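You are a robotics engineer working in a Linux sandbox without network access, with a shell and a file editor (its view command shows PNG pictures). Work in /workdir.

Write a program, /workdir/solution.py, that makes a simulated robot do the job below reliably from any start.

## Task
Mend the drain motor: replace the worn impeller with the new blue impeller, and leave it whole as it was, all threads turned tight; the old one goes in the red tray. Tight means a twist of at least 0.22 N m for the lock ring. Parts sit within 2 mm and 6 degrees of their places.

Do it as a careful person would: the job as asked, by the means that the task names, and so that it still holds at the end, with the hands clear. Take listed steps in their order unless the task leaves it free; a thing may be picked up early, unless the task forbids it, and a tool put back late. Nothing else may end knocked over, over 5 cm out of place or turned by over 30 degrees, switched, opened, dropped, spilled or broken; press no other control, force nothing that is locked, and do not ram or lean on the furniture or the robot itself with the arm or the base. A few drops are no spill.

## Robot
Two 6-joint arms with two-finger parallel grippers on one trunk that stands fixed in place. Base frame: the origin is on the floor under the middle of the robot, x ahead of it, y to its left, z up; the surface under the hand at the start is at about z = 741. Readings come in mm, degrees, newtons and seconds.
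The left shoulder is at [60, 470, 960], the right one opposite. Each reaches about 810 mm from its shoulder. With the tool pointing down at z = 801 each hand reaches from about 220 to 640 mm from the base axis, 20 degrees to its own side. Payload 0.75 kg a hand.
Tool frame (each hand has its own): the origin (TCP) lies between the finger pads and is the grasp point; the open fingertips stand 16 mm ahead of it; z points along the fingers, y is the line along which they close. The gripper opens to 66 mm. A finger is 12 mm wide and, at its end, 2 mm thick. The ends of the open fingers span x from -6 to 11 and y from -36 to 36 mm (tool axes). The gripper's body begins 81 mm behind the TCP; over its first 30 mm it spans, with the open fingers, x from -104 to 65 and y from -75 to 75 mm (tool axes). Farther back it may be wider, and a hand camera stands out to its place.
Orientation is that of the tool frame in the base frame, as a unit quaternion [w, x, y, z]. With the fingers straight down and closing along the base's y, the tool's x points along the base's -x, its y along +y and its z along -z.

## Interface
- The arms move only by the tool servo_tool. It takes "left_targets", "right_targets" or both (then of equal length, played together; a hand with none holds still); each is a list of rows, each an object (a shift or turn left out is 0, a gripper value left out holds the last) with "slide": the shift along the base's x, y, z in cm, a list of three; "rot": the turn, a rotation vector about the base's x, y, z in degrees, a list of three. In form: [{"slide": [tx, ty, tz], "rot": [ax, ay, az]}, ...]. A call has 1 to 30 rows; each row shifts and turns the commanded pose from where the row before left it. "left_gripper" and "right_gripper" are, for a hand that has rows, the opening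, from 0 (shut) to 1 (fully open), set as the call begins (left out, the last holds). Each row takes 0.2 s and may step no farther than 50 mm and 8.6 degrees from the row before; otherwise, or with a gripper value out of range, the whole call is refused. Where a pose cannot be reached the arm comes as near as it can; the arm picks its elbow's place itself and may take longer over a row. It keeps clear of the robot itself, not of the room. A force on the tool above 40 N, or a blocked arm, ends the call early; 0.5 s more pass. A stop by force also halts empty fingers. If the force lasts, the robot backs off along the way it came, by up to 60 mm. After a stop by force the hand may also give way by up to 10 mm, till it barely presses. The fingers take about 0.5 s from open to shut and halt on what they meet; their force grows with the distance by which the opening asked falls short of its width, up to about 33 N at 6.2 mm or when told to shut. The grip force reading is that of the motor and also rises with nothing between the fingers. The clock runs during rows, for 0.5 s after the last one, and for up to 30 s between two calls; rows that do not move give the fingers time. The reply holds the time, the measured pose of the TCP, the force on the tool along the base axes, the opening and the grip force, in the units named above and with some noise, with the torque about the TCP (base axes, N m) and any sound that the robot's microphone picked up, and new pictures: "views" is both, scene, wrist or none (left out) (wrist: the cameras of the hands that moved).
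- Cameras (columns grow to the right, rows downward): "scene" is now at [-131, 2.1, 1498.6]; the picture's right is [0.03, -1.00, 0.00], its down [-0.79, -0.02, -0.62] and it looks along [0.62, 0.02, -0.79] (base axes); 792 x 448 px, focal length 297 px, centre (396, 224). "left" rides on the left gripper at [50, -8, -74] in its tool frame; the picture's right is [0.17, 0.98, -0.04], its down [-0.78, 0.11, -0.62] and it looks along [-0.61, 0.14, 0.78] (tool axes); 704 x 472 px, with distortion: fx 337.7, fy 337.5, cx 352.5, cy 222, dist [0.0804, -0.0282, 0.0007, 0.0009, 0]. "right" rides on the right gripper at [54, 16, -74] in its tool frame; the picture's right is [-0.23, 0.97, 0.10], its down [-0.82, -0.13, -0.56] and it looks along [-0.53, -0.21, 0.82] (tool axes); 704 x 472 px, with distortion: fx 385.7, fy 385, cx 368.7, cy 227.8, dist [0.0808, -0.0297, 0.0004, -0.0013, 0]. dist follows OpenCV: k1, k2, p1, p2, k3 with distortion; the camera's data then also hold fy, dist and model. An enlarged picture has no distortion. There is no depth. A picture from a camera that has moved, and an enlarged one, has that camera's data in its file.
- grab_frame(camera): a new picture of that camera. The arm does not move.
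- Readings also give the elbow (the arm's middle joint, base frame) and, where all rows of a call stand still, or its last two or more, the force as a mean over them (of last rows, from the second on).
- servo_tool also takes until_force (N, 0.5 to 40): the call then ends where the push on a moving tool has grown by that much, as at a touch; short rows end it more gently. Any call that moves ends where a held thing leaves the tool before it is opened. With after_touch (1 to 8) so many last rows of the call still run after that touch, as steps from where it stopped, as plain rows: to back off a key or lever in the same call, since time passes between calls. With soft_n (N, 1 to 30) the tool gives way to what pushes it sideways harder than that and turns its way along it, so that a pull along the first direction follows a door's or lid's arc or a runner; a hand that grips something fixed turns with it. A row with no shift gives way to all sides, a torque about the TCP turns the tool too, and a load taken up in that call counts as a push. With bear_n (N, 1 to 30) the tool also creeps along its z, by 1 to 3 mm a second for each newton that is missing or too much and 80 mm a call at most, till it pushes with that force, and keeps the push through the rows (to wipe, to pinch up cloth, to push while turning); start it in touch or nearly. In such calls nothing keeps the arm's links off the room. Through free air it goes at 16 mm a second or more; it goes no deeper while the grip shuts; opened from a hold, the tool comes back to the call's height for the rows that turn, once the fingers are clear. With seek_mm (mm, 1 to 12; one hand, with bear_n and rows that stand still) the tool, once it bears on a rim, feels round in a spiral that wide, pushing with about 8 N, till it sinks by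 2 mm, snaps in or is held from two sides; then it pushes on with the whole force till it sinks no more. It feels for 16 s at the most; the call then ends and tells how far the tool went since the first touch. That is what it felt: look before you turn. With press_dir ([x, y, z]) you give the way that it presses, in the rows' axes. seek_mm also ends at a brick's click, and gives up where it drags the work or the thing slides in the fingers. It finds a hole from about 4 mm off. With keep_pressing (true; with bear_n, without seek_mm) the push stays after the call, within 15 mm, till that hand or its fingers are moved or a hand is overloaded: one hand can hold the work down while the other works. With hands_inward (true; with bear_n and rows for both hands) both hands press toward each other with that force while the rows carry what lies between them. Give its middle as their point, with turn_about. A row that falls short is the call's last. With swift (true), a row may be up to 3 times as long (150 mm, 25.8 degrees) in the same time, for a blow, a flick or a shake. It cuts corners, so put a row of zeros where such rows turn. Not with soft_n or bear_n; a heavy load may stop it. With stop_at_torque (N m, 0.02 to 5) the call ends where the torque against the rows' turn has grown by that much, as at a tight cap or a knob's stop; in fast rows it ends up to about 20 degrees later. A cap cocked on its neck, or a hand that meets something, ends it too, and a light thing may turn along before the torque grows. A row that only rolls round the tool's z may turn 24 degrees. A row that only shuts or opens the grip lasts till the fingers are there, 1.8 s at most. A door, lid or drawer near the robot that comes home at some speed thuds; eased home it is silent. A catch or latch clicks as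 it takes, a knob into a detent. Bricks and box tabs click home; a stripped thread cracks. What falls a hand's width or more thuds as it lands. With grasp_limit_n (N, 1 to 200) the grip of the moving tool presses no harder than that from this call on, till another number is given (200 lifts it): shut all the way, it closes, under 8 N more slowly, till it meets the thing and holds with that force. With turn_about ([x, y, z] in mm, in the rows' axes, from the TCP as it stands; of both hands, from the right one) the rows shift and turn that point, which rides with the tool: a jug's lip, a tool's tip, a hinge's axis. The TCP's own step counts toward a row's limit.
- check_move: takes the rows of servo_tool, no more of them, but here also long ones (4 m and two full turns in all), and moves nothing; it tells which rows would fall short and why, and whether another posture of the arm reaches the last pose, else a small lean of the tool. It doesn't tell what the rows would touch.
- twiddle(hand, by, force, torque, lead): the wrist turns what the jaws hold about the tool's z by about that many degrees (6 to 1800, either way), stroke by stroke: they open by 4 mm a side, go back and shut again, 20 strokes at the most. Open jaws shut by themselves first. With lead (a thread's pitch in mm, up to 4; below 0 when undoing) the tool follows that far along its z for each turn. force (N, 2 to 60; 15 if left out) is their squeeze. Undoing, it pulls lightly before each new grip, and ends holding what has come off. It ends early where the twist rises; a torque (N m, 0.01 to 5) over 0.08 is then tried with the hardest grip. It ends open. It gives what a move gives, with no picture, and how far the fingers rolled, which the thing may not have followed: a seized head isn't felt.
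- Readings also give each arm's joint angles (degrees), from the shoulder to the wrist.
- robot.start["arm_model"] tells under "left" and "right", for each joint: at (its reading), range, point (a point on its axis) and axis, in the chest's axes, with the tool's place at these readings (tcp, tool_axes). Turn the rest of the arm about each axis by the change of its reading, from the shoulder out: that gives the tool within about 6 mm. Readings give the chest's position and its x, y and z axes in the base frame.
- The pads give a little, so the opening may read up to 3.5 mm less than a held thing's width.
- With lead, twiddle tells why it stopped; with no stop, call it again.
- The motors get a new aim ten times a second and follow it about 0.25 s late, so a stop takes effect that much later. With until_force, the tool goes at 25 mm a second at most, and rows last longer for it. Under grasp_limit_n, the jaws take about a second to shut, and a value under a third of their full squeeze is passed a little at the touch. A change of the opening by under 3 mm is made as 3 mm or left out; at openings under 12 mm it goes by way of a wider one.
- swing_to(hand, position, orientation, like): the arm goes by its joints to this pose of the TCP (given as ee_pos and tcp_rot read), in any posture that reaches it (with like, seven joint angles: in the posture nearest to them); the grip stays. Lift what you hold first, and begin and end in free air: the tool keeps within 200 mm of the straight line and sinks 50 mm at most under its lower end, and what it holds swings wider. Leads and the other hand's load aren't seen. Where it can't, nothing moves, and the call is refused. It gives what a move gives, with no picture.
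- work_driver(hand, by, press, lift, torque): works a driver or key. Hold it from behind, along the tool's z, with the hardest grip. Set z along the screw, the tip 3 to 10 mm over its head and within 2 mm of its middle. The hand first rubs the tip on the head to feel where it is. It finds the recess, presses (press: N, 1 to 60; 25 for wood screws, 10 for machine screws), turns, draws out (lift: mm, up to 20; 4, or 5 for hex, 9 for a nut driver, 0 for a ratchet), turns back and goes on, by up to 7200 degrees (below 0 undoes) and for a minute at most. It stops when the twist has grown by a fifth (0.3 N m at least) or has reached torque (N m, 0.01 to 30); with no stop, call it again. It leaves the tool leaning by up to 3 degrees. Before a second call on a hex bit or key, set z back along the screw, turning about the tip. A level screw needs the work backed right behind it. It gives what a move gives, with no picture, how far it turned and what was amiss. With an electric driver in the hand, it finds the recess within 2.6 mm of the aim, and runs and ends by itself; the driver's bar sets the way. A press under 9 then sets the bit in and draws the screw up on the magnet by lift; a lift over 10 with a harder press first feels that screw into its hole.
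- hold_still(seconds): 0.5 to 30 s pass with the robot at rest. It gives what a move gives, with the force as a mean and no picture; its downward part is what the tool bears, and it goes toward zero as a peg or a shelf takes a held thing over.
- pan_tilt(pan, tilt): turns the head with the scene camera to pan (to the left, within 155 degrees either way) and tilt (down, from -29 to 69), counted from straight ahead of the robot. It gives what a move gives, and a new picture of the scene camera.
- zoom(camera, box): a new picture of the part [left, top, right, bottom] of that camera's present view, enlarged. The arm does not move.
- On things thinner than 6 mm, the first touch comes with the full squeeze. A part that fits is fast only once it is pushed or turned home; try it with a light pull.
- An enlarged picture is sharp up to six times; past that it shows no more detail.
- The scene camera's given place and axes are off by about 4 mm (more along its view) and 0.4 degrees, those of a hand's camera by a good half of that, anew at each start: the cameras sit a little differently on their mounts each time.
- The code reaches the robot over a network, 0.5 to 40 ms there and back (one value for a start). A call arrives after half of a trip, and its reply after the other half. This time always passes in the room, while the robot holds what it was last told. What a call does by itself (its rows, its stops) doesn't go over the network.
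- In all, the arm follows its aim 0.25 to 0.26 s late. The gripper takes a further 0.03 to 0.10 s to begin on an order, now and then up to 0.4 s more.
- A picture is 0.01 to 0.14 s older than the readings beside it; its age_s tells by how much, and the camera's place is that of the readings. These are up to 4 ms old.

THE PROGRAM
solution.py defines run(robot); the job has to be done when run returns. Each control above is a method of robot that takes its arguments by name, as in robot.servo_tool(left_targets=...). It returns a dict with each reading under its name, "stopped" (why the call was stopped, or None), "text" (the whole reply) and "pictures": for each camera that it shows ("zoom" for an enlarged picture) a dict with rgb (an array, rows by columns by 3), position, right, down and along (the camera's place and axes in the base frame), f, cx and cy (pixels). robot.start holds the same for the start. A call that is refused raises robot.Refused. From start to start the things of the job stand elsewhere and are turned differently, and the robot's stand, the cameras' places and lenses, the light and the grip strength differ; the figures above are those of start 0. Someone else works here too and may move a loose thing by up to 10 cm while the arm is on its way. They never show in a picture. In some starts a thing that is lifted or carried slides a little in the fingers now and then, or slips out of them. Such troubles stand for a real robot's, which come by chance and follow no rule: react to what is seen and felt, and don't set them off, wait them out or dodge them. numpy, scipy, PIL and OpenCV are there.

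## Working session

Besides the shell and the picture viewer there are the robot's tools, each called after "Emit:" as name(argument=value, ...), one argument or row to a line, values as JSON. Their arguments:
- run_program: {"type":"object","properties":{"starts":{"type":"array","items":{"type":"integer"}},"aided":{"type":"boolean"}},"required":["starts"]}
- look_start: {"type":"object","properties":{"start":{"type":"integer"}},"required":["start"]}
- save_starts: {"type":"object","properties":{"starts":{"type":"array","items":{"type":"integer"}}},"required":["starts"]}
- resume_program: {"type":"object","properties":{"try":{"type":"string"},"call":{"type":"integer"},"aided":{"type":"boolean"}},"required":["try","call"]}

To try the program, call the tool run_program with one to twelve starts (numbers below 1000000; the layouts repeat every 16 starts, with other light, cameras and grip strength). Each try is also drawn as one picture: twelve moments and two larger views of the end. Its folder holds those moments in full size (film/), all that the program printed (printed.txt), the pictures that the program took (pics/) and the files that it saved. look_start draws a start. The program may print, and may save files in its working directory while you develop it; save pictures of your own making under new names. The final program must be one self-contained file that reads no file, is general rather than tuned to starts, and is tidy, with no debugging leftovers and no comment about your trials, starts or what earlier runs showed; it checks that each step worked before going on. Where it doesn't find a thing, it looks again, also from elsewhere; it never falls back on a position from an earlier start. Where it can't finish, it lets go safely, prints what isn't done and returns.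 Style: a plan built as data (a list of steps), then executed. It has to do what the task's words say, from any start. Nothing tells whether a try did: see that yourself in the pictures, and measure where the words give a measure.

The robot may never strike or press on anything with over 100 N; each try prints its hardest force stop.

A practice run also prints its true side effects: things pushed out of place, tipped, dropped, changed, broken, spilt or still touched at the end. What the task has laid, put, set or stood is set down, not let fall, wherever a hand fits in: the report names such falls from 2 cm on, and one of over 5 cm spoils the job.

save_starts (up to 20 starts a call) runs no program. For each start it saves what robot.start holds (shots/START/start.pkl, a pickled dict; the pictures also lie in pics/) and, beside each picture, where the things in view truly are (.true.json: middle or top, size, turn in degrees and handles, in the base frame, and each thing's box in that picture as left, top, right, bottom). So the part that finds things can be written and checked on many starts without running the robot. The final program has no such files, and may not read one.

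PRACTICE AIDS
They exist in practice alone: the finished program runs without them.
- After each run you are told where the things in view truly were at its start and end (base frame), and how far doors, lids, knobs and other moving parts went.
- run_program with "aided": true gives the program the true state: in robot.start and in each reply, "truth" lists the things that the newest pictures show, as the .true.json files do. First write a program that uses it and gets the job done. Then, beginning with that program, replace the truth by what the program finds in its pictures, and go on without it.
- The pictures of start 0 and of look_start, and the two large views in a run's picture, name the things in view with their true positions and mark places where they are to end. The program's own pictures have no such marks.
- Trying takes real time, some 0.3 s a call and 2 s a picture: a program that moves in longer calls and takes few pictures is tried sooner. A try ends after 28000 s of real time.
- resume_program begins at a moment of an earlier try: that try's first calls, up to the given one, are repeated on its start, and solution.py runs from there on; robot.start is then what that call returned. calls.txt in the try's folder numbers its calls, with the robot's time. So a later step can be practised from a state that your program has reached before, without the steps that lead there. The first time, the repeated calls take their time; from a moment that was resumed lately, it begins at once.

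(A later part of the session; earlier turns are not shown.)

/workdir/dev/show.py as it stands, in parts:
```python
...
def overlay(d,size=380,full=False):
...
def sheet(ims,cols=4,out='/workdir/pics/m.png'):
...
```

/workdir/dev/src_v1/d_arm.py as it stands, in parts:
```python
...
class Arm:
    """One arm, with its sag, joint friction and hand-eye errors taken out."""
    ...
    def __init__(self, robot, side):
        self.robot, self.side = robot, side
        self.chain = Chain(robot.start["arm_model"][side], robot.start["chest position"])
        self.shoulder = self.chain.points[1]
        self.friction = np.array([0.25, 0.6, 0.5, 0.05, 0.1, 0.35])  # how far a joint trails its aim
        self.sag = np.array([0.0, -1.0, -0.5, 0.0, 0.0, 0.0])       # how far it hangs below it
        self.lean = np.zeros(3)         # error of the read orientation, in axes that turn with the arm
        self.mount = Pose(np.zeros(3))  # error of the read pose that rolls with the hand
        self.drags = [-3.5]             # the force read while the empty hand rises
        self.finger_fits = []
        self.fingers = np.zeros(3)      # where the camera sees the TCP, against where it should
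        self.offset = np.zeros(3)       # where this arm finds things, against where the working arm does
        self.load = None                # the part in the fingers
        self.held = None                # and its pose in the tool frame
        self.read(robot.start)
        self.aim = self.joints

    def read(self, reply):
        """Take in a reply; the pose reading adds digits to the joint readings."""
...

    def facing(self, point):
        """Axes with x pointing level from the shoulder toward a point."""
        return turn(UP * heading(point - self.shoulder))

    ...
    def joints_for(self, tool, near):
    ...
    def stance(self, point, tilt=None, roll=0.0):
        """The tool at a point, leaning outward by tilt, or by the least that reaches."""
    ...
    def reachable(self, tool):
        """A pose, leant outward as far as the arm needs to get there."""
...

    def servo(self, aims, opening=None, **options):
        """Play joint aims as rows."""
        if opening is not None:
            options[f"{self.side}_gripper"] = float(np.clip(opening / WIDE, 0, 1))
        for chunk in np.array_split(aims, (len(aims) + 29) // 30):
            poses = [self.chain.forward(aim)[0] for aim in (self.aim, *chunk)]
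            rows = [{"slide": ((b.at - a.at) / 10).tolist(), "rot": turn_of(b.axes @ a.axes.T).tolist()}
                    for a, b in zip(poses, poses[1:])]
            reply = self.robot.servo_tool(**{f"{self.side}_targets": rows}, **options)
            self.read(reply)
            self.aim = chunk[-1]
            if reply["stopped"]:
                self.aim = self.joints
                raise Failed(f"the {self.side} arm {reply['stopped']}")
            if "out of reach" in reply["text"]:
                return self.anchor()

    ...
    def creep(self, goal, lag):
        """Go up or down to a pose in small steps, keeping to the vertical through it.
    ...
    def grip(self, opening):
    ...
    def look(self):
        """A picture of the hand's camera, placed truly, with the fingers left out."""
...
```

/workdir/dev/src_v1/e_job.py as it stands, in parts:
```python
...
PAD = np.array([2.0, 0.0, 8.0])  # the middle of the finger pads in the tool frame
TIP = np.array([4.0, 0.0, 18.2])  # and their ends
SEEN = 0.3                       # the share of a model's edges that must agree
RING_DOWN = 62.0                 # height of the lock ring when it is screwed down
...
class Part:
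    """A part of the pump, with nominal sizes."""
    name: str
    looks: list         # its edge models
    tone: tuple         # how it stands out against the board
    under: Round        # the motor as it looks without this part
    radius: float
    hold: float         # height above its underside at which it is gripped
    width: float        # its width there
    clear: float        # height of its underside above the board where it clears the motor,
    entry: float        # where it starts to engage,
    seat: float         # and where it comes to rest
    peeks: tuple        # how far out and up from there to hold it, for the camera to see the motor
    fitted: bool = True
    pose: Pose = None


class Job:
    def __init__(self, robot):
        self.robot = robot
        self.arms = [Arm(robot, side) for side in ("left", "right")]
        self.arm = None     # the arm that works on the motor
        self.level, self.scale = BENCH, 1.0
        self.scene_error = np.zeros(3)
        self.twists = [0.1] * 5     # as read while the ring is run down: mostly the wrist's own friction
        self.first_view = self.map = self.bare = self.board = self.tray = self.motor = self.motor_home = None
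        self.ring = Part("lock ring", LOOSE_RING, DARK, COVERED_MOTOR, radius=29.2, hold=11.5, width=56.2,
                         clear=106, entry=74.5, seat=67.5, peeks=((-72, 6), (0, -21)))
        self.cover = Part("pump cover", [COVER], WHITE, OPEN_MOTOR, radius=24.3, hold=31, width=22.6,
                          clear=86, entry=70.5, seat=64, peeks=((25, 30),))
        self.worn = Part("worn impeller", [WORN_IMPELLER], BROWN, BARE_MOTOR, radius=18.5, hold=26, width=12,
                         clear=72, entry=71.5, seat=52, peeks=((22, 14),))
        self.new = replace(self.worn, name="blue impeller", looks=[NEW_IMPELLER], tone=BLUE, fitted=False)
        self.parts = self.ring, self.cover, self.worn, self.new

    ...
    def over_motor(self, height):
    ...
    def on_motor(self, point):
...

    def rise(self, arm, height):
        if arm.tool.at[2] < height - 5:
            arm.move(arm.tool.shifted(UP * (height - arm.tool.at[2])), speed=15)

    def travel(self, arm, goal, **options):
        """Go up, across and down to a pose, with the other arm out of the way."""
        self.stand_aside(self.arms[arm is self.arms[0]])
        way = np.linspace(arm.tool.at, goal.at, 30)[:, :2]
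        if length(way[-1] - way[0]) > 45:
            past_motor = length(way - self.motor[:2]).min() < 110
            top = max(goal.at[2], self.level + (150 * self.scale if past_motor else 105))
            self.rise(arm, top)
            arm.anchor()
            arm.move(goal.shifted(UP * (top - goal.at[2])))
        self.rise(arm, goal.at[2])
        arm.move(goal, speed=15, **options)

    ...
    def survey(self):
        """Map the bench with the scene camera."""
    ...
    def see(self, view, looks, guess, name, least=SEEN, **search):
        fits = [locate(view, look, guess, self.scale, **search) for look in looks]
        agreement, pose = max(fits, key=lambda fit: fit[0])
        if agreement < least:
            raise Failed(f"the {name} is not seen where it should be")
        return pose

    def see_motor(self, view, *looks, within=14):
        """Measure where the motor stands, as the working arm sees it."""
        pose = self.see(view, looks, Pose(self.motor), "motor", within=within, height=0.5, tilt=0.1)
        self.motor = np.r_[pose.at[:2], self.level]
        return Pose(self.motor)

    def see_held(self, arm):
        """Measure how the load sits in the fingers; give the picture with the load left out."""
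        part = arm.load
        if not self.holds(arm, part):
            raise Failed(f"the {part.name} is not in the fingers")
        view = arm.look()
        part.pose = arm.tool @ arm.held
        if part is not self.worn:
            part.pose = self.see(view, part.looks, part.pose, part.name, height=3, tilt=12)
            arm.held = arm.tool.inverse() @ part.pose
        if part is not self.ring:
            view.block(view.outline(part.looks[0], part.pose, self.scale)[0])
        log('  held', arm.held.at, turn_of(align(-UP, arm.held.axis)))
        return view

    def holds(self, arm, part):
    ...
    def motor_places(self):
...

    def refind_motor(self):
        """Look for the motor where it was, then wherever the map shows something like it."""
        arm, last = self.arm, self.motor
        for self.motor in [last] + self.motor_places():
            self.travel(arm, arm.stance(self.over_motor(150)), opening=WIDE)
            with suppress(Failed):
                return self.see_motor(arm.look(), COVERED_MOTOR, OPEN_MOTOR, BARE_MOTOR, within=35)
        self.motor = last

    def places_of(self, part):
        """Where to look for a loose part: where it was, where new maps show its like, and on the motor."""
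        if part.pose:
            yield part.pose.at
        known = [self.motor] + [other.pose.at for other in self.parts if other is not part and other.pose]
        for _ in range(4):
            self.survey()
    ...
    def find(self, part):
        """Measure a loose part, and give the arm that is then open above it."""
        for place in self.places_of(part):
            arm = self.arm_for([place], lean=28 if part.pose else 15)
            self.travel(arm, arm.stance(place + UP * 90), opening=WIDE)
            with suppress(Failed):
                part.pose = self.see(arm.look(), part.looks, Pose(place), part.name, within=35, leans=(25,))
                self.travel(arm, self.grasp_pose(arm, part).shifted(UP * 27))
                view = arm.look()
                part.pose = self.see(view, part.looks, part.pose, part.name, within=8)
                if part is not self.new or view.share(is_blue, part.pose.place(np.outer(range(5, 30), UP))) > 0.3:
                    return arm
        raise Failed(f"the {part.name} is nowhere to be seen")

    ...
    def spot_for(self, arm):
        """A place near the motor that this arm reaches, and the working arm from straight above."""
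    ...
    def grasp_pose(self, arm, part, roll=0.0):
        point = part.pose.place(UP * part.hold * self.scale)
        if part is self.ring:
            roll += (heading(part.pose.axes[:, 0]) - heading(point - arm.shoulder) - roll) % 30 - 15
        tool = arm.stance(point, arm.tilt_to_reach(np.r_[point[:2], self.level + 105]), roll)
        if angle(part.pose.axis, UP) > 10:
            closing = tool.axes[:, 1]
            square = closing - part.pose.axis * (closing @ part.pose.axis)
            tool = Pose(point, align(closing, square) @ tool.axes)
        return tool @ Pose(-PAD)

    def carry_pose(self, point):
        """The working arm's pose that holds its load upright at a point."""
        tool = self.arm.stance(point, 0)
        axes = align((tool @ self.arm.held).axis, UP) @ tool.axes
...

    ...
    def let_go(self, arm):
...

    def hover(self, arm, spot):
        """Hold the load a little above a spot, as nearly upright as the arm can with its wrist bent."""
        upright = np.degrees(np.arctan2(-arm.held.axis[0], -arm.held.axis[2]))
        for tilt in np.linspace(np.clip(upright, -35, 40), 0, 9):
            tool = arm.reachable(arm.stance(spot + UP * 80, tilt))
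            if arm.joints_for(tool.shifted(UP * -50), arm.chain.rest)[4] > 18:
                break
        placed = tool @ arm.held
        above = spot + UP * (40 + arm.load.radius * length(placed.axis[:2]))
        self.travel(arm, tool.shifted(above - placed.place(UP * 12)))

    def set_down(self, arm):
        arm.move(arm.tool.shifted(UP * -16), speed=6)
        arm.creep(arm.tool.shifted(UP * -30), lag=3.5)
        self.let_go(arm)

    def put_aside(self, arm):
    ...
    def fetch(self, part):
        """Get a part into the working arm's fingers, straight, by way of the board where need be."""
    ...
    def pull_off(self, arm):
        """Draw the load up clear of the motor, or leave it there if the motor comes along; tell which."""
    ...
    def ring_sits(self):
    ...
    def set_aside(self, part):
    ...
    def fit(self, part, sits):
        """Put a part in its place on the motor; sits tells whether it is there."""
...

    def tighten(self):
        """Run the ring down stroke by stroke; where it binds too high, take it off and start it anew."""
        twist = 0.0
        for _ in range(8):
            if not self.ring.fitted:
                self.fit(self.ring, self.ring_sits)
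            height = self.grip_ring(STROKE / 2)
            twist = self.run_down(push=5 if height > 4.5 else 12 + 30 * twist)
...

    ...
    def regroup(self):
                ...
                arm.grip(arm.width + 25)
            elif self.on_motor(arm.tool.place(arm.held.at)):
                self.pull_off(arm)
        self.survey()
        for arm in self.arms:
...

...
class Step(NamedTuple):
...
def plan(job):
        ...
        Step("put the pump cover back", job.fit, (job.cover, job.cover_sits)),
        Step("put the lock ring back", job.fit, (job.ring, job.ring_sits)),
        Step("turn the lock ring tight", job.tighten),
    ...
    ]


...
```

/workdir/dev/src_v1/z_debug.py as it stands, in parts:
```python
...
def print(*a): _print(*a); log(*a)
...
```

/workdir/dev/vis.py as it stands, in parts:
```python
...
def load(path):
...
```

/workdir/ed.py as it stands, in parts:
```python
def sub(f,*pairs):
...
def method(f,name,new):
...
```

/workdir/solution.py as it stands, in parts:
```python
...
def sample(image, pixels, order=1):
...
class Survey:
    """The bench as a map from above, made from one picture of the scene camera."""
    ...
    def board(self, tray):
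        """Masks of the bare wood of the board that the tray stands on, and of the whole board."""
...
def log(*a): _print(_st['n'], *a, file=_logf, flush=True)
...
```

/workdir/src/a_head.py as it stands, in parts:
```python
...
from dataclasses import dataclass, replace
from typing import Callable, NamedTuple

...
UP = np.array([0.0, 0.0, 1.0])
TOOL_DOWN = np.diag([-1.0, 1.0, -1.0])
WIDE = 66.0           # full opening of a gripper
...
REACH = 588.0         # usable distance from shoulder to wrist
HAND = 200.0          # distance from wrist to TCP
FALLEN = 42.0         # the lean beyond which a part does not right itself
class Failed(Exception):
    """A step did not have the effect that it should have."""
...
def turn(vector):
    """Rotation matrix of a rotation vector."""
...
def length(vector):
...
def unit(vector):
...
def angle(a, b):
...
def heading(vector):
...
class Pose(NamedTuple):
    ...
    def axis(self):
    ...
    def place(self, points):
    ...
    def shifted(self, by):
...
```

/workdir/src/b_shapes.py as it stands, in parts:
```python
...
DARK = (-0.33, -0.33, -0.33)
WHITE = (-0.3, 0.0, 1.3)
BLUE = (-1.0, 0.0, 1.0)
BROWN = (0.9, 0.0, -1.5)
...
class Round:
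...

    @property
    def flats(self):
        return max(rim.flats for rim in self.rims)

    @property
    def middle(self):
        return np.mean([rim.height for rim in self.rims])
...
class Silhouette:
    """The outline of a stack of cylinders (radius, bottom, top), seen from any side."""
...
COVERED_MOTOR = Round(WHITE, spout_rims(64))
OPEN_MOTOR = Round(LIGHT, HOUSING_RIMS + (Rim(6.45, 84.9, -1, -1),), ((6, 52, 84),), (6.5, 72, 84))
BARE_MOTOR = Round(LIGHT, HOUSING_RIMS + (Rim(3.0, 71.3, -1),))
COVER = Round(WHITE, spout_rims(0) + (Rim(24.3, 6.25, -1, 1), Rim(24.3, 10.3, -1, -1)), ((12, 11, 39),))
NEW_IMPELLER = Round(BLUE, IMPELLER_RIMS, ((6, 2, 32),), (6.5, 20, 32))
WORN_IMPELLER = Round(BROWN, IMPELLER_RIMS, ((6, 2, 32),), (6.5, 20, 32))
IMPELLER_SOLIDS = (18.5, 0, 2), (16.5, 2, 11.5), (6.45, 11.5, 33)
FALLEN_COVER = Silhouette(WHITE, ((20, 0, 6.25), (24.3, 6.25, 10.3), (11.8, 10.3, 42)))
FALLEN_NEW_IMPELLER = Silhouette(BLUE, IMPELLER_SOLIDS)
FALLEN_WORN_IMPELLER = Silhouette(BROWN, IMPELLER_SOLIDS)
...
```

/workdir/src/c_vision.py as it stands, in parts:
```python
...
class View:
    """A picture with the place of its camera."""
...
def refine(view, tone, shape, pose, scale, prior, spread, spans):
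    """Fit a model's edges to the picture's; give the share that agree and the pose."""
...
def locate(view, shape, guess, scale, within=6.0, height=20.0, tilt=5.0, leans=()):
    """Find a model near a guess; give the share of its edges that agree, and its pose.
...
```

View /workdir/pics/m.png

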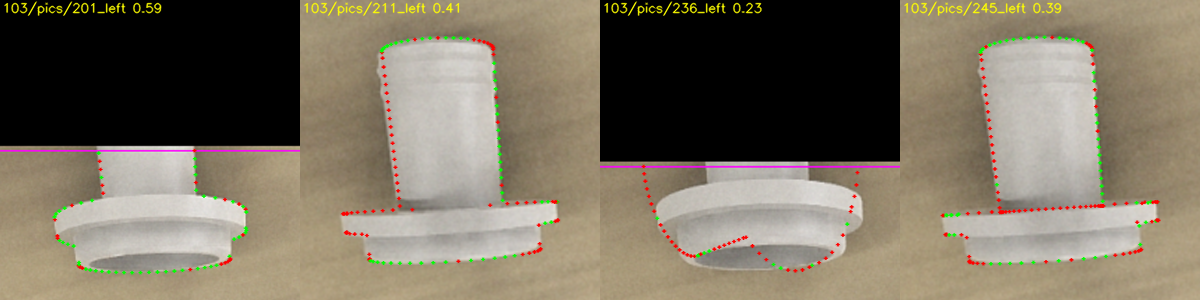

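```bash
cd /workdir && grep -h "TRUE" runs/045_start103/log.txt | head -8; grep CAL runs/045_start103/log.txt; cat > dev/ly2.py <<'E'
import sys,json,time; sys.path.insert(0,'/workdir/dev')
from show import *
V=[]
for n in (201,211,245):
    f=f'/workdir/runs/044_start103/pics/{n}_left.png'
    p=json.load(open(f[:-3]+'json')); p['rgb']=cv2.imread(f)[...,::-1]; v=View(p); v.raw=p['rgb']
    g=Pose(np.array([470.,210,753]))
    q,pose=locate(v,FALLEN_COVER,g,.975,within=35,leans=(90,112),tilt=12)
    V.append((v,v.rgb@np.float32(WHITE),pose,f))
def model(x): return Silhouette(WHITE,((x[0],x[5],x[1]),(24.3,x[1],x[2]),(x[3],x[2],x[4])))
def score(x,show=False):
    s=[];ims=[]
    for v,tone,pose,f in V:
        q,p=refine(v,tone,model(x),pose,.975,pose,np.array([8,8,20,12,12,.01]),(5,4,3,2,2)); s.append(q)
        if show: ims.append(overlay(dict(view=v,shape=model(x),pose=p,scale=.975,f=f,q=q),400)); print(p.place(UP*20),angle(p.axis,UP),heading(p.axis))
    if show: sheet(ims,3)
    return np.mean(s)
x=np.array([20,6.25,10.3,11.8,42,0]); b=score(x)
for step in (0.5,0.3,0.3,0.15,0.15):
    for i in range(6):
        for d in (step,-step):
            y=x.copy(); y[i]+=d; s=score(y)
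            if s>b: x,b=y,s
    print(x,b)
score(x,True)
E
python3 dev/ly2.py
```

```text
1      TRUE drain motor [408.0, 80.0, 788.0] -73.0 0 [115.0, 86.0, 69.0]
1      TRUE blue impeller [558.0, 50.0, 766.0] -22.0 32 [36.0, 36.0, 33.0]
1      TRUE pump cover [408.0, 80.0, 835.0] -73.0 0 [47.0, 47.0, 40.0]
1      TRUE lock ring [408.0, 80.0, 821.0] -73.0 0 [57.0, 57.0, 16.0]
1      TRUE red tray [366.0, -63.0, 765.0] -10.0 0 [110.0, 90.0, 22.0]
1      TRUE drain motor leaflet [724.0, 63.0, 876.0] -106.0 0 [420.0, 193.0, 265.0]
10      TRUE worn impeller [408.0, 80.0, 820.0] -73.0 0 [36.0, 36.0, 33.0]
41      TRUE lock ring [408.0, 80.0, 822.0] 72.0 0
22 CAL [409.1  78.9 750.5] 0.971 lean [-1.8  0.   2.7] mount [-1.3 -0.  -0.1]
[20.5   6.25 10.8  11.8  42.    0.  ] 0.5306036395489643
[20.2   6.25 10.8  11.8  42.    0.  ] 0.5520236801327387
[20.2   6.25 10.8  11.8  42.    0.  ] 0.5520236801327387
[20.2   6.25 10.8  11.8  41.85  0.  ] 0.5720218900186574
[20.2   6.25 10.8  11.8  41.85  0.  ] 0.5720218900186574
[461.88 202.64 768.75] 111.39241835204211 157.81971224223116
[461.16 201.13 771.7 ] 117.24587197172893 157.13559490038583
[461.2  200.99 771.71] 117.26336331505091 157.4135362097013
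```

View /workdir/pics/m.png

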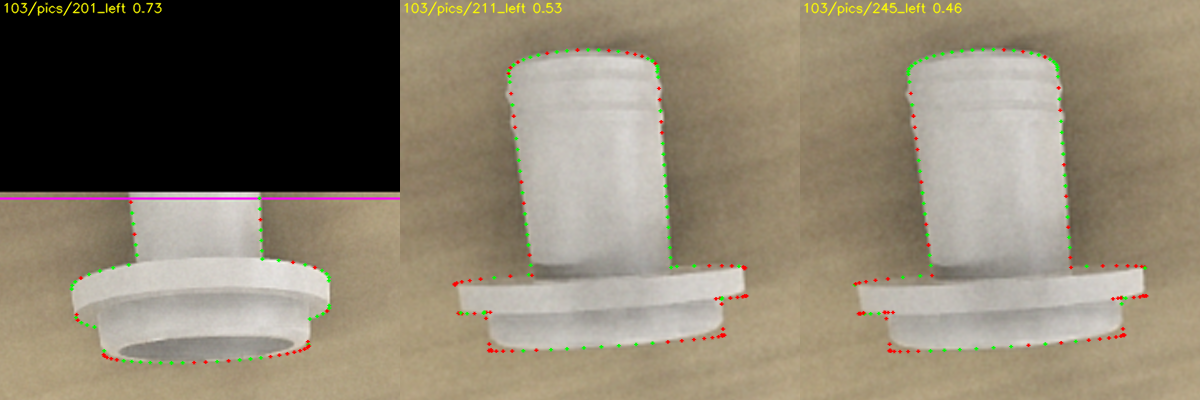

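```bash
cd /workdir && cp -r src dev/src_v1b && cat > /tmp/e1.py <<'E'
from ed import *
sub('b_shapes.py', "((20, 0, 6.25), (24.3, 6.25, 10.3), (11.8, 10.3, 42))", "((20.1, 0, 6.25), (24.2, 6.25, 10.8), (11.8, 10.8, 41.9))")
sub('d_arm.py', '''    def servo(self, aims''', '''    def manages(self, tool):
        """Whether the arm gets to a pose with its wrist well bent and no joint at its limit."""
        joints = self.joints_for(tool, self.chain.rest)
        return (length(tool.at - HAND * tool.axis - self.shoulder) < REACH and joints[4] > 18 and abs(joints[3]) < 80
                and np.abs(joints - self.chain.limits.T).min() > 4)

    def servo(self, aims''',
'''    def facing(self, point):''', '''    @property
    def slant(self):
        """How far the load's top points away from the wrist, about the line along which the fingers close."""
        return np.degrees(np.arctan2(-self.held.axis[0], -self.held.axis[2]))

    def facing(self, point):''')
sub('e_job.py',
'''SEEN = 0.3 ''', '''BODY = [(x, y, z) for x in (-104, -50, 10, 65) for y in (-75, -25, 25, 75) for z in (-81, -130)]  # of the gripper
CROSSWISE = 55.0                 # the slant in the fingers from which a load has to be stood up
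SEEN = 0.3 ''',
'''    looks: list         # its edge models
''', '''    looks: list         # its edge models where it stands,
    fallen: list        # and where it has fallen over
''',
'''    pose: Pose = None

''', '''    pose: Pose = None

    @property
    def lies(self):
        return angle(self.pose.axis, UP) > FALLEN


def leaning(point, way, lean, roll=0.0):
    """The tool with its pads at a point and its wrist leaning toward a heading."""
    return Pose(point, turn(UP * way) @ turn([0, lean, 0]) @ turn(UP * roll) @ TOOL_DOWN) @ Pose(-PAD)

''',
'''LOOSE_RING, DARK, COVERED_MOTOR''', '''LOOSE_RING, [], DARK, COVERED_MOTOR''',
'''[COVER], WHITE, OPEN_MOTOR''', '''[COVER], [FALLEN_COVER], WHITE, OPEN_MOTOR''',
'''[WORN_IMPELLER], BROWN, BARE_MOTOR, radius=18.5, hold=26, width=12,
                         clear=72,''', '''[WORN_IMPELLER], [FALLEN_WORN_IMPELLER], BROWN, BARE_MOTOR, radius=18.5,
                         hold=26, width=12, clear=72,''',
'''looks=[NEW_IMPELLER], tone=BLUE, fitted=False)''', '''looks=[NEW_IMPELLER], fallen=[FALLEN_NEW_IMPELLER],
                           tone=BLUE, fitted=False)''',
'''        if length(way[-1] - way[0]) > 45:
            past_motor = length(way - self.motor[:2]).min() < 110
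''', '''        swings = angle(arm.tool.axis, goal.axis) > 25
        if swings or length(way[-1] - way[0]) > 45:
            past_motor = swings or length(way - self.motor[:2]).min() < 110
''',
'''    def rise(self, arm, height):''', '''    def has_room(self, arm, tool):
        """Whether the arm manages a pose, with the gripper's body above all that stands on and behind the board."""
        body = tool.place(BODY)
        bare = sample(self.bare, (body - self.map.grid[0, 0])[:, 1::-1] / Survey.CELL, 0)
        behind = body[:, 0] - np.percentile(self.map.grid[self.board][:, 0], 98)
        heights = [np.where(bare, 12, 45), 112 * (length((body - self.motor)[:, :2]) < 75), 1.2 * behind]
        return np.all(body[:, 2] - self.level > heights) and arm.manages(tool)

    def rise(self, arm, height):''',
'''        agreement, pose = max(fits, key=lambda fit: fit[0])
        if agreement < least:''', '''        agreement, pose = max(fits, key=lambda fit: fit[0], default=(0, None))
        if agreement < least:''',
'''    def see_held(self, arm):''', '''    def see_loose(self, view, part, place):
        """Measure a part near a place, whether it stands or has fallen over."""
        with suppress(Failed):
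            return self.see(view, part.looks, Pose(place), part.name, least=0.42, within=35, leans=(25,))
        with suppress(Failed):
            return self.see(view, part.fallen, Pose(place), part.name, within=35, tilt=12, leans=(25, 60, 90, 112))
        return self.see(view, part.looks, Pose(place), part.name, within=35, leans=(25,))

    def see_held(self, arm):''',
'''        if part is not self.worn:
            part.pose = self.see(''', '''        if part is not self.worn and abs(arm.slant) < CROSSWISE:
            part.pose = self.see(''',
'''                part.pose = self.see(arm.look(), part.looks, Pose(place), part.name, within=35, leans=(25,))
''', '''                part.pose = self.see_loose(arm.look(), part, place)
''',
'''self.see(view, part.looks, part.pose, part.name, within=8)''', '''self.see(view, part.fallen if part.lies else part.looks, part.pose, part.name, within=8)''',
'''        point = part.pose.place(UP * part.hold * self.scale)
        if part is self.ring:''', '''        point = part.pose.place(UP * part.hold * self.scale)
        if part.lies:
            return self.slanting_grasp(arm, part, point + 3 * (part.pose.axis + UP))
        if part is self.ring:''',
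'''    def carry_pose(self, point):''', '''    def slanting_grasp(self, arm, part, point):
        """The grasp of a fallen part that comes from as near its top as there is room for."""
        for lean in (36, 28, 20, 10, 0, -15, -30):
            for roll in (0, 180):
                tool = arm.reachable(leaning(point + UP * 40, heading(part.pose.axis), lean, roll))
                tool = Pose(point, tool.axes) @ Pose(-PAD)
                if self.has_room(arm, tool) if lean else arm.manages(tool):
                    return tool
        raise Failed(f"the {part.name} lies where the hand cannot take it")

    def righting_pose(self, arm, spot):
        """The tool pose that stands a crosswise load up at a spot, or else lays it down handy for a better grasp."""
        point, roll = spot + UP * arm.load.hold, 180 * (arm.slant < 0)
        ways = heading(spot - arm.shoulder) + np.array(sorted(range(-180, 180, 15), key=abs))
        upright = (leaning(point, way, -lean, roll) for lean in (55, 48, 41, 34, 27) for way in ways
                   if abs(arm.slant) - lean < FALLEN - 4)
        handy = (leaning(point + UP * 30, way, 0, roll) for way in ways
                 if all(self.has_room(arm, leaning(spot + UP * 15, way + off, 28)) for off in (-15, 0, 15)))
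        return next((tool for tool in chain(upright, handy) if self.has_room(arm, tool)), arm.stance(point))

    def carry_pose(self, point):''',
'''        arm.creep(arm.tool.shifted(UP * -30), lag=3.5)''', '''        arm.creep(arm.tool.shifted(UP * -36), lag=3.5)''',
)
method('e_job.py', 'hover', '''    def hover(self, arm, spot):
        """Hold the load a little above a spot, as nearly upright as the arm can with its wrist bent."""
        crosswise = abs(arm.slant) > CROSSWISE
        for tilt in np.linspace(0 if crosswise else np.clip(arm.slant, -35, 40), 0, 9):
            tool = arm.reachable(arm.stance(spot + UP * 80, tilt))
            if arm.manages(tool.shifted(UP * -50)):
                break
        if crosswise and arm.load is not self.worn:
            self.travel(arm, arm.stance(spot + UP * 150))
            tool = self.righting_pose(arm, spot)
        placed = tool @ arm.held
        above = spot + UP * (40 + arm.load.radius * length(placed.axis[:2]))
        log('  HOVER slant', round(arm.slant), 'lean', round(angle(tool.axis, -UP)), 'left', round(angle(placed.axis, UP)), arm.joints_for(tool, arm.chain.rest))
        self.travel(arm, tool.shifted(above - placed.place(UP * 12)))
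''')
sub('a_head.py', 'from typing', 'from itertools import chain\nfrom typing')
E
PYTHONPATH=. python3 /tmp/e1.py && ./mk.sh && cat runs/048_start108/solution.py | head -30; python3 - <<'E'
import pickle,glob
s=pickle.load(open(sorted(glob.glob('/workdir/shots/*/start.pkl'))[0],'rb'))
for k in ('left','right'): print(s['arm_model'][k]['at'], s['arm_model'][k]['range'])
E
cat dev/b3.py; cat dev/q.py; python3 dev/q.py 42 2>&1 | tail -30
```

```text
def show(r):
    print({k: r[k] for k in ('left_ee_pos', 'left_force', 'left_wrist_torque', 'left_gripper_width', 'stopped') if k in r})
    print([(t['name'][:10], t['centre'], t.get('tilt')) for t in r.get('truth') or [] if t['name'] in ('lock ring', 'pump cover', 'drain motor')])
def run(robot):
    show(robot.start)
    robot.grab_frame(camera='left')
    show(robot.hold_still(seconds=1))
[41.51, 11.12, 0.01, 80.53, 0.12, 89.71, 41.21] [[-175.0, 175.0], [-104.0, 70.0], [0.0, 0.0], [2.0, 178.0], [-175.0, 175.0], [-105.0, 126.0], [-175.0, 175.0]]
[54.69, 30.02, 0.01, 53.47, 0.16, 97.95, 54.14] [[-175.0, 175.0], [-104.0, 70.0], [0.0, 0.0], [2.0, 178.0], [-175.0, 175.0], [-105.0, 126.0], [-175.0, 175.0]]
import json,glob,sys,re
for f in ('a_head','b_shapes','c_vision'): exec(open(f'/workdir/src/{f}.py').read())
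out=[]
for d in sys.argv[1:]:
    d,k=(d.split(':')+['2'])[:2]
    T=np.array(eval(re.search(r'TRUE red tray (\[.*?\])',open(d+'/log.txt').read())[1]))
    f=sorted(glob.glob(d+'/pics/*zoom.png'))[int(k)]
    p=json.load(open(f[:-3]+'json')); p['rgb']=cv2.imread(f)[...,::-1]
    S=Survey(View(p),T[2]-11); bare,board=S.board(S.trays()[0])
    im=np.ascontiguousarray((S.colours(0)-8).transpose(1,2,0).clip(0,255).astype(np.uint8))
    im[bare&~ndimage.binary_erosion(bare)]=(0,255,0)
    for y,c in ((470,(0,0,255)),(-470,(255,0,255))):
        im[np.abs(length(S.grid[...,:2]-[60,y])-560)<1.2]=c
    out.append(im[::-1,::-1,::-1])
while len(out)%2 and len(out)>1: out.append(out[0]*0)
cv2.imwrite('pics/b3.png',np.vstack([np.hstack(out[i:i+2]) for i in range(0,len(out),2)]))
import sys,re,glob,collections,numpy as np
ds=sorted(sum((glob.glob(f'/workdir/runs/{int(r):03d}_*') for r in sys.argv[1:]),[]))
names=['WHOLE_MOTOR','COVERED_MOTOR','OPEN_MOTOR','BARE_MOTOR','FITTED_RING','RING','COVER','NEW_IMPELLER','Fingers']
print(names)
for d in ds:
    q=collections.defaultdict(list)
    for m in re.finditer(r'fit \d+ (\w+) ([\d.]+)',open(d+'/log.txt').read()): q[m[1]].append(float(m[2]))
    print(d[14:].replace('_start','/'),' '.join(f'{100*min(q[n]):.0f}/{100*np.median(q[n]):.0f}' if q[n] else '-' for n in names))
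['WHOLE_MOTOR', 'COVERED_MOTOR', 'OPEN_MOTOR', 'BARE_MOTOR', 'FITTED_RING', 'RING', 'COVER', 'NEW_IMPELLER', 'Fingers']
042/45 48/69 53/76 54/61 52/63 30/38 - 46/62 52/67 70/84
042/46 67/72 80/84 62/66 64/64 29/45 - 69/78 56/62 74/86
042/47 70/72 71/79 50/59 56/56 32/45 - 60/69 53/72 68/75
042/48 66/76 71/82 57/61 58/61 33/52 - 63/72 49/67 67/78
042/49 59/73 26/79 51/59 28/64 27/48 - 54/68 59/67 76/81
042/50 60/66 63/73 45/57 56/56 31/40 - 45/64 50/60 66/74
042/51 55/75 66/84 50/63 49/49 31/48 - 15/75 51/61 57/77
042/52 66/76 67/79 63/63 60/60 33/55 - 61/70 46/64 76/87
042/53 59/66 67/76 46/49 50/50 31/44 - 52/62 57/63 62/70
042/54 64/67 68/76 47/55 49/52 31/46 - 55/66 58/65 66/76
042/55 67/73 58/76 58/58 52/52 24/50 - 57/72 43/59 71/82
042/58 63/70 58/81 50/60 58/58 29/46 - 45/61 46/59 63/82
```

```bash
cd /workdir && cat > /tmp/e2.py <<'E'
from ed import *
sub('e_job.py',
'''    pose: Pose = None

    @property
    def lies(self):
        return angle(self.pose.axis, UP) > FALLEN
''', '''    pose: Pose = None
    approach: tuple = ()  # the lean and roll of the hand that takes it where it has fallen over
''',
'''        if part.lies:
            return self.slanting_grasp(arm, part, point + 3 * (part.pose.axis + UP))
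''', '''        if part.approach:
            return leaning(point + 3 * (part.pose.axis + UP), heading(part.pose.axis), *part.approach)
''',
'''                part.pose = self.see_loose(arm.look(), part, place)
''', '''                part.pose, part.approach = self.see_loose(arm.look(), part, place), ()
                if part.fallen and angle(part.pose.axis, UP) > FALLEN:
                    self.choose_approach(arm, part)
''',
'part.fallen if part.lies else', 'part.fallen if part.approach else',
'112 * (length', '92 * (length',
'''            elif self.on_motor(arm.tool.place(arm.held.at)):
                self.pull_off(arm)
''', '''            elif part is self.ring and length(last - self.over_motor(part.seat)) < 5:
                self.let_go(arm)
            elif self.on_motor(last):
                self.pull_off(arm)
''',
'''            part = arm.load
            if part and not self.holds(arm, part):
                last = arm.tool.place(arm.held.at)
''', '''            part, last = arm.load, arm.tool.place(arm.held.at)
            if part and not self.holds(arm, part):
''',
'''    def tighten(self):''', '''    def start_ring(self):
        """Set the ring on its thread; the cover goes back first if it has come off with the ring."""
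        ring = self.ring
        if not self.cover.fitted:
            self.set_aside(ring)
            self.fit(self.cover, self.cover_sits)
        with suppress(Failed):
            ring.fitted = not self.arm.load and self.on_motor(ring.pose.at) and self.ring_sits()
        if not ring.fitted:
            self.fit(ring, self.ring_sits)

    def tighten(self):''',
'''                self.fit(self.ring, self.ring_sits)
            height''', '''                self.start_ring()
            height''',
'job.fit, (job.ring, job.ring_sits))', 'job.start_ring)',
)
sub('d_arm.py', "self.held = None                # and", "self.held = Pose(np.zeros(3))   # and")
method('e_job.py', 'slanting_grasp', '''    def choose_approach(self, arm, part):
        """Plan to take a fallen part from as near its top as there is room for, or else from straight above."""
        for part.approach in product((36, 28, 20, 10, 0, -15, -30, 0), (0, 180)):
            if self.has_room(arm, self.grasp_pose(arm, part)):
                break
        log('  APPROACH', part.approach, round(angle(part.pose.axis, UP)), round(heading(part.pose.axis)), part.pose.place(UP * 18))
''')
method('e_job.py', 'refind_motor', '''    def refind_motor(self):
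        """Look for the motor where it was, then wherever the map shows its like; note if its cover is gone."""
        arm, last = self.arm, self.motor
        for self.motor in [last] + self.motor_places():
            self.travel(arm, arm.stance(self.over_motor(150)), opening=WIDE)
            view = arm.look()
            with suppress(Failed):
                return self.see_motor(view, COVERED_MOTOR, within=35, least=0.42)
            with suppress(Failed):
                self.see_motor(view, OPEN_MOTOR, within=35, least=0.42)
                self.cover.fitted = False
            with suppress(Failed):
                return self.see_motor(view, COVERED_MOTOR, OPEN_MOTOR, BARE_MOTOR, within=35)
        self.motor = last
''')
sub('e_job.py', 'def see_motor(self, view, *looks, within=14):', 'def see_motor(self, view, *looks, within=14, least=SEEN):',
 'Pose(self.motor), "motor", within=within, height=0.5', 'Pose(self.motor), "motor", least, within=within, height=0.5')
sub('a_head.py', 'import chain', 'import chain, product')
E
PYTHONPATH=. python3 /tmp/e2.py && cat > dev/z_topple.py <<'E'

def topple(job, part, way):
    job.fetch(part); arm = job.arm
    spot = job.spot_for(arm)
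    job.travel(arm, arm.stance(spot + UP * 150))
    for w in way + np.array(sorted(range(-180, 180, 10), key=abs)):
        tool = leaning(spot + UP * 62, w, -75, 0)
        if job.has_room(arm, tool): break
    else: raise Failed('no topple')
    log('TOPPLE', part.name, w)
    job.travel(arm, tool)
    arm.grip(WIDE); arm.load = None; part.pose = Pose(spot)
    job.survey()
def back(job, part):
    job.fetch(part); job.put_aside(job.arm)
_plan = plan
def plan(job):
    p = _plan(job); rng = np.random.default_rng(int(job.robot.start['left_ee_pos'][0] * 10))
    def t(part, n): return [Step('topple', topple, (job, part, rng.uniform(-180, 180))) for _ in range(n)]
    return p[:5] + t(job.cover, 3) + p[5:6] + t(job.new, 3) + p[6:]
E
./mk.sh && cat dev/z_topple.py >> solution.py
```

```text
(no output)
```

Emit:
run_program(
  starts=[45,46],
  aided=true,
)

```text
start 45: the program ran to its end; ended at 549 s after 338 calls; force stops 0; side effects: none; picture: runs/049_start45/film.png
truly, at the start (base frame, mm): drain motor middle [410.0, 37.0, 798.0], turned -118.0 degrees; blue impeller middle [474.0, -167.0, 779.0], turned 167.0 degrees; pump cover middle [410.0, 37.0, 846.0], turned -118.0 degrees; lock ring middle [410.0, 37.0, 832.0], turned -118.0 degrees; scrap top [323.0, -224.0, 766.0], turned 91.0 degrees; red tray middle [323.0, -224.0, 773.0], turned 91.0 degrees; drain motor parts board middle [400.0, -14.0, 762.0], turned -99.0 degrees
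truly, at the end (base frame, mm): drain motor middle [409.0, 38.0, 798.0], turned -118.0 degrees; blue impeller middle [474.0, -167.0, 779.0], turned 167.0 degrees; pump cover middle [430.0, 228.0, 783.0], turned -104.0 degrees; lock ring middle [362.0, 154.0, 771.0], turned 91.0 degrees; worn impeller middle [409.0, 38.0, 830.0], turned -118.0 degrees; scrap top [323.0, -224.0, 766.0], turned 91.0 degrees; red tray middle [323.0, -224.0, 773.0], turned 91.0 degrees
Trouble in 'topple': no topple
Trouble in 'topple': no topple
Trouble in 'topple': no topple
Trouble in 'topple': no topple
Trouble in 'topple': no topple
Not done: topple; topple; topple; lay the worn impeller in the red tray; topple; topple; topple; push the blue impeller onto the shaft; put the pump cover back; put the lock ring back; turn the lock ring tight; leave the motor in its place, with the hands clear

start 46: the program ran to its end; ended at 683 s after 428 calls; force stops 0; side effects: none; picture: runs/049_start46/film.png
truly, at the start (base frame, mm): drain motor middle [421.0, 207.0, 798.0], turned -105.0 degrees; blue impeller middle [477.0, 131.0, 780.0], turned 140.0 degrees; pump cover middle [421.0, 207.0, 844.0], turned -105.0 degrees; lock ring middle [421.0, 207.0, 830.0], turned -105.0 degrees; worn impeller middle [421.0, 207.0, 829.0], turned -105.0 degrees; scrap top [381.0, 76.0, 768.0], turned 93.0 degrees; red tray middle [381.0, 76.0, 775.0], turned 93.0 degrees; drain motor leaflet middle [613.0, 356.0, 887.0], turned -71.0 degrees; drain motor parts board middle [360.0, 242.0, 764.0], turned -75.0 degrees
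truly, at the end (base frame, mm): drain motor middle [422.0, 206.0, 798.0], turned -105.0 degrees; blue impeller middle [477.0, 131.0, 780.0], turned 140.0 degrees; pump cover middle [322.0, 441.0, 782.0], turned -96.0 degrees; lock ring middle [386.0, 339.0, 772.0], turned 112.0 degrees; worn impeller middle [422.0, 206.0, 829.0], turned -105.0 degrees; scrap top [381.0, 76.0, 768.0], turned 93.0 degrees; drain motor parts board middle [360.0, 242.0, 764.0], turned -75.0 degrees; drain motor leaflet middle [613.0, 356.0, 887.0], turned -71.0 degrees; red tray middle [381.0, 76.0, 775.0], turned 93.0 degrees
Trouble in 'topple': no topple
Trouble in 'topple': no topple
Trouble in 'topple': no topple
Trouble in 'topple': no topple
Trouble in 'topple': no topple
Trouble in 'free the hands and look again': the left arm stopped in row 7 (left hand): the held thing left the tool; the commanded pose is now the measured one
Not done: topple; topple; lay the worn impeller in the red tray; topple; topple; topple; push the blue impeller onto the shaft; put the pump cover back; put the lock ring back; turn the lock ring tight; leave the motor in its place, with the hands clear
```

```bash
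cd /workdir && ./lg.py 49 46 -g "TOPPLE|APPROACH|HOVER|STEP|Trouble|FALLEN" | cut -c1-200 | head -40; cat > dev/mg.py <<'E'
import sys,pickle,glob
for f in ('a_head','b_shapes','c_vision','d_arm','e_job'): exec(open(f'/workdir/src/{f}.py').read())
np.set_printoptions(precision=0,suppress=True,linewidth=200)
class R: start=pickle.load(open(sorted(glob.glob('/workdir/shots/*/start.pkl'))[0],'rb'))
arm=Arm(R,'left')
for dist in (300,360,440,520):
    spot=np.array([60,470,753.])+dist*unit(np.array([1,-.6,0])); h=heading(spot-arm.shoulder)
    print(dist)
    for lean,z in ((36,15),(28,15),(20,15),(-41,30),(-48,30),(-55,30),(-75,62)):
        print('%4d'%lean,''.join('#' if arm.manages(leaning(spot+UP*z,h+w,lean)) else '.' for w in range(-180,181,10)))
E
python3 dev/mg.py
```

```text
== 46
0 STEP find the motor
22 STEP have the motor within reach
22 STEP map the bench
29 STEP unscrew the lock ring and set it aside
101 HOVER slant 0 lean 0 left 0 [20.9 13.3 117.7 1.9 50 -2.6]
116 STEP lift off the pump cover and set it aside
138 HOVER slant 0 lean 0 left 0 [49 13.9 116.8 1.9 50.8 -2.5]
151 STEP topple
165 TOPPLE pump cover -267.96892958747594
174 STEP topple
178 fit 38 FALLEN_COVER .56 [399.7 445.6 786.3] d [3.7 5.6 24.8] tilt [111.4 -.9]
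178 APPROACH (28 180) 111 -90 [399.5 428.8 779.8]
183 fit 39 FALLEN_COVER .29 [396.3 448.1 792] d [-3.4 2.5 5.7] tilt [114.3 2.4]
192 fit 41 FALLEN_COVER .53 [399.8 445.2 785.4] d [-18.2 -4.8 23.9] tilt [111.5 .3]
192 APPROACH (28 180) 111 -90 [399.8 428.5 778.8]
197 fit 42 FALLEN_COVER .35 [396.4 449 790.9] d [-3.3 3.8 5.5] tilt [114.3 .8]
209 HOVER slant -87 lean 0 left 87 [49 20.5 118.9 2.2 41.7 -3]
233 Trouble in 'topple': no topple
233 STEP free the hands and look again
240 HOVER slant 0 lean 0 left 0 [36 7.7 126.1 2 47.4 -2.8]
258 STEP topple
274 Trouble in 'topple': no topple
274 STEP free the hands and look again
281 HOVER slant 0 lean 0 left 1 [50.2 15.7 114 1.9 51.8 -2.5]
298 STEP topple
314 Trouble in 'topple': no topple
314 STEP free the hands and look again
321 HOVER slant 0 lean 0 left 1 [36.2 7.6 126.2 2 47.6 -2.8]
338 STEP topple
342 fit 68 FALLEN_COVER .19 [340.9 267.7 806.3] d [33.9 -14.4 43.2] tilt [46.3 -43]
363 Trouble in 'topple': no topple
363 STEP free the hands and look again
370 HOVER slant -1 lean 1 left 1 [48.6 13.2 117.9 1.9 50.7 -2.5]
387 STEP topple
403 Trouble in 'topple': no topple
403 STEP free the hands and look again
410 HOVER slant 0 lean 0 left 1 [4.2 11.5 120.4 1.9 49.6 -2.6]
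412 Trouble in 'free the hands and look again': the left arm stopped in row 7 (left hand): the held thing left the tool; the commanded pose is now the measured one
412 STEP free the hands and look again
300
  36 ......#########################......
  28 .....###########################.....
  20 ....#############################....
 -41 ....#########...........###########..
 -48 ....#########...........##########...
 -55 ....#########...........##########...
 -75 ....########.............##########..
360
  36 .....###########################.....
  28 ....#############################....
  20 ....#############################....
 -41 ....##########.........############..
 -48 ....#########...........###########..
 -55 ....#########...........###########..
 -75 .....#######.............#######.....
440
  36 ....#############################....
  28 ....##############################...
  20 ....###############################..
 -41 ....##########.........############..
 -48 ....#########...........##########...
 -55 .....########...........########.....
 -75 .......#####.............#####.......
520
  36 ....########.............#########...
  28 ....#########...........###########..
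  20 ....############.....###############.
 -41 .......#########.....#########.......
 -48 ........######.........######........
 -55 .........####...........####.........
 -75 ..........##.............##..........
```

```bash
cd /workdir && ./lg.py 49 46 165 232 | cut -c1-220; python3 dev/show.py runs/049_start46/fits/{178,183,192,197}*FALLEN*; ls runs/049_start46/pics | awk -F_ '$1>195 && $1<232'
```

```text
== 46 |165 cover [396 440 896] -74 0
165 move travel l [396 440 911.6] at [396.9 439.4 912.3] F -2 w 21.1
165 TOPPLE pump cover -267.96892958747594 |167 cover [398 443 895] 6 73
167 move travel l [396.3 432.8 903.5] at [395.4 432.6 900.9] F 2 w 21.1 |168 cover [400 442 820] 6 73
168 move travel l [396.3 432.8 827.6] at [396.5 432.4 827.2] F 3 w 21.1 |169 cover [400 427 782] -9 112
170 move rise l [396.5 432.4 911.6] at [396.7 431.3 910.2] F -4 w 65.5
172 move stand_aside l [330 441.9 1000] at [329.4 442.9 1002.3] F 2 w 65.5
174 STEP topple
176 move travel l [396 440 866.6] at [395.4 440.8 866.3] F 0 w 65.5
177 move travel l [396 440 851.6] at [396.1 441.5 850.9] F 1 w 65.5
178 fit 37 COVER .25 [400.4 421.9 763.5] d [4.4 -18.1 2] tilt [-26.9 5.5]
178 fit 38 FALLEN_COVER .56 [399.7 445.6 786.3] d [3.7 5.6 24.8] tilt [111.4 -.9]
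178 APPROACH (28 180) 111 -90 [399.5 428.8 779.8]
179 move rise l [396.1 441.5 903.5] at [393.4 441.8 904.2] F -4 w 65.5
181 move travel l [399.4 413.5 903.5] at [400 412.7 903.3] F 0 w 65.5
182 move travel l [399.4 413.5 812.5] at [399.4 412.9 812.4] F 3 w 65.5
183 fit 39 FALLEN_COVER .29 [396.3 448.1 792] d [-3.4 2.5 5.7] tilt [114.3 2.4]
184 move rise l [399.4 412.9 911.6] at [400.5 412.8 909.2] F -4 w 65.5
186 move stand_aside l [330 441.9 1000] at [328 443.2 1002.8] F 2 w 65.5
190 move travel l [418 450 866.6] at [417.3 450 866.9] F 0 w 65.5
191 move travel l [418 450 851.6] at [418.8 450.3 850.8] F 3 w 65.5
192 fit 40 COVER .24 [400.3 421.4 766.6] d [-17.7 -28.6 5] tilt [-28.7 6.4]
192 fit 41 FALLEN_COVER .53 [399.8 445.2 785.4] d [-18.2 -4.8 23.9] tilt [111.5 .3]
192 APPROACH (28 180) 111 -90 [399.8 428.5 778.8]
193 move rise l [418.8 450.3 903.5] at [418.4 450.5 901.4] F -4 w 65.5
195 move travel l [399.9 413.1 903.5] at [398.6 412.7 902.8] F 2 w 65.5
196 move travel l [399.9 413.1 811.6] at [400.3 412.2 813.3] F 3 w 65.5
197 fit 42 FALLEN_COVER .35 [396.4 449 790.9] d [-3.3 3.8 5.5] tilt [114.3 .8]
198 move close_on l [396.6 417.5 808.6] at [398.2 416.7 809.9] F 2 w 38.6
199 trim 1 [1.6 -.8 21.3] [.1 0 21.8]
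200 move close_on l [396.6 417.5 788.6] at [395.6 417.9 788.4] F 3 w 38.6
202 trim 2 [-1 .4 -.2] [.4 .1 -.9] |204 cover [399 427 789] 1 89
204 move pick l [397 417.3 807.6] at [396.9 416.6 805.8] F -4 w 20.7
205 held [-29.6 .4 11.7] [.2 -86.7 0] |206 cover [398 429 895] 1 89
206 move rise l [396.9 416.6 911.6] at [395.9 416.8 910.6] F -4 w 20.7 |207 cover [399 429 895] 1 89 |208 cover [292 195 889] -131 57
208 move travel l [288 200 911.6] at [288.4 201.7 911.6] F -1 w 20.7 |209 cover [291 193 889] -131 57
209 move travel l [288 200 911.6] at [287.6 200.5 911.2] F 0 w 20.7
209 HOVER slant -87 lean 0 left 87 [49 20.5 118.9 2.2 41.7 -3] |210 cover [278 205 813] -132 57
210 move travel l [276.3 213.2 836.8] at [275.8 213.3 836] F 3 w 20.7 |211 cover [278 205 797] -132 57
211 move set_down l [275.8 213.3 820] at [275.7 213.7 820.2] F 2 w 20.7 |212 cover [278 205 794] -132 57
212 move set_down l [275.7 213.7 817.2] at [275.6 213.9 816.6] F 2 w 20.7 |213 cover [278 206 791] -132 57
213 move set_down l [275.7 213.7 814.2] at [275.3 214.2 813.4] F 5 w 20.7 |214 cover [278 205 791] -132 57
214 move set_down l [275.7 213.7 811.2] at [275.4 214.1 813.5] F 10 w 20.7
215 move set_down l [275.8 213.4 808.2] at [275.6 213.4 813.4] F 20 w 20.7 |217 cover [293 187 784] -125 0
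218 move let_go l [275.5 213.2 845.4] at [276.7 212.6 846.8] F -4 w 38.6
219 move rise l [276.7 212.6 891.6] at [276.1 212.9 891.6] F -3 w 38.6
220 move travel l [295 191 891.6] at [294.1 190.8 890.7] F 1 w 65.5
221 fit 43 COVER .77 [293.5 190.6 761] d [-1.5 -.4 -40.6] tilt [.3 -.2]
222 move travel l [294.7 188.9 825.3] at [295.1 190.2 825.3] F 3 w 65.5
223 fit 44 COVER .76 [293.9 191.6 762.2] d [.4 1 1.2] tilt [.3 -.4]
224 move close_on l [295 189.9 819.5] at [295 189.8 819.3] F 2 w 38.6
224 trim 0 [0 -.1 19.8] [0 -.1 19.8]
225 move close_on l [295 189.9 799.5] at [293.7 191 798.2] F 1 w 38.6
226 trim 1 [-1.3 1.1 -1.2] [-.1 0 -1.8] |227 cover [292 187 784] -125 0 |228 cover [294 186 803] -126 0
228 move pick l [294.7 190.3 817.7] at [295.3 189.8 816.7] F -4 w 20.7
229 fit 45 COVER .78 [294.4 191.3 781.7] d [0 .1 .5] tilt [.3 -.4]
229 held [1.6 .1 35] [-.2 -.1 0] |230 cover [294 187 899] -125 0
230 move rise l [295.3 189.8 911.6] at [294.9 189.6 912] F -3 w 20.7 |232 cover [310 281 900] -112 0
232 move travel l [310 282 911.6] at [310.2 282.5 913.2] F -1 w 20.7
206_scene.json
206_scene.png
207_zoom.json
207_zoom.png
211_left.json
211_left.png
217_left.json
217_left.png
221_scene.json
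221_scene.png
222_zoom.json
222_zoom.png
226_left.json
226_left.png
```

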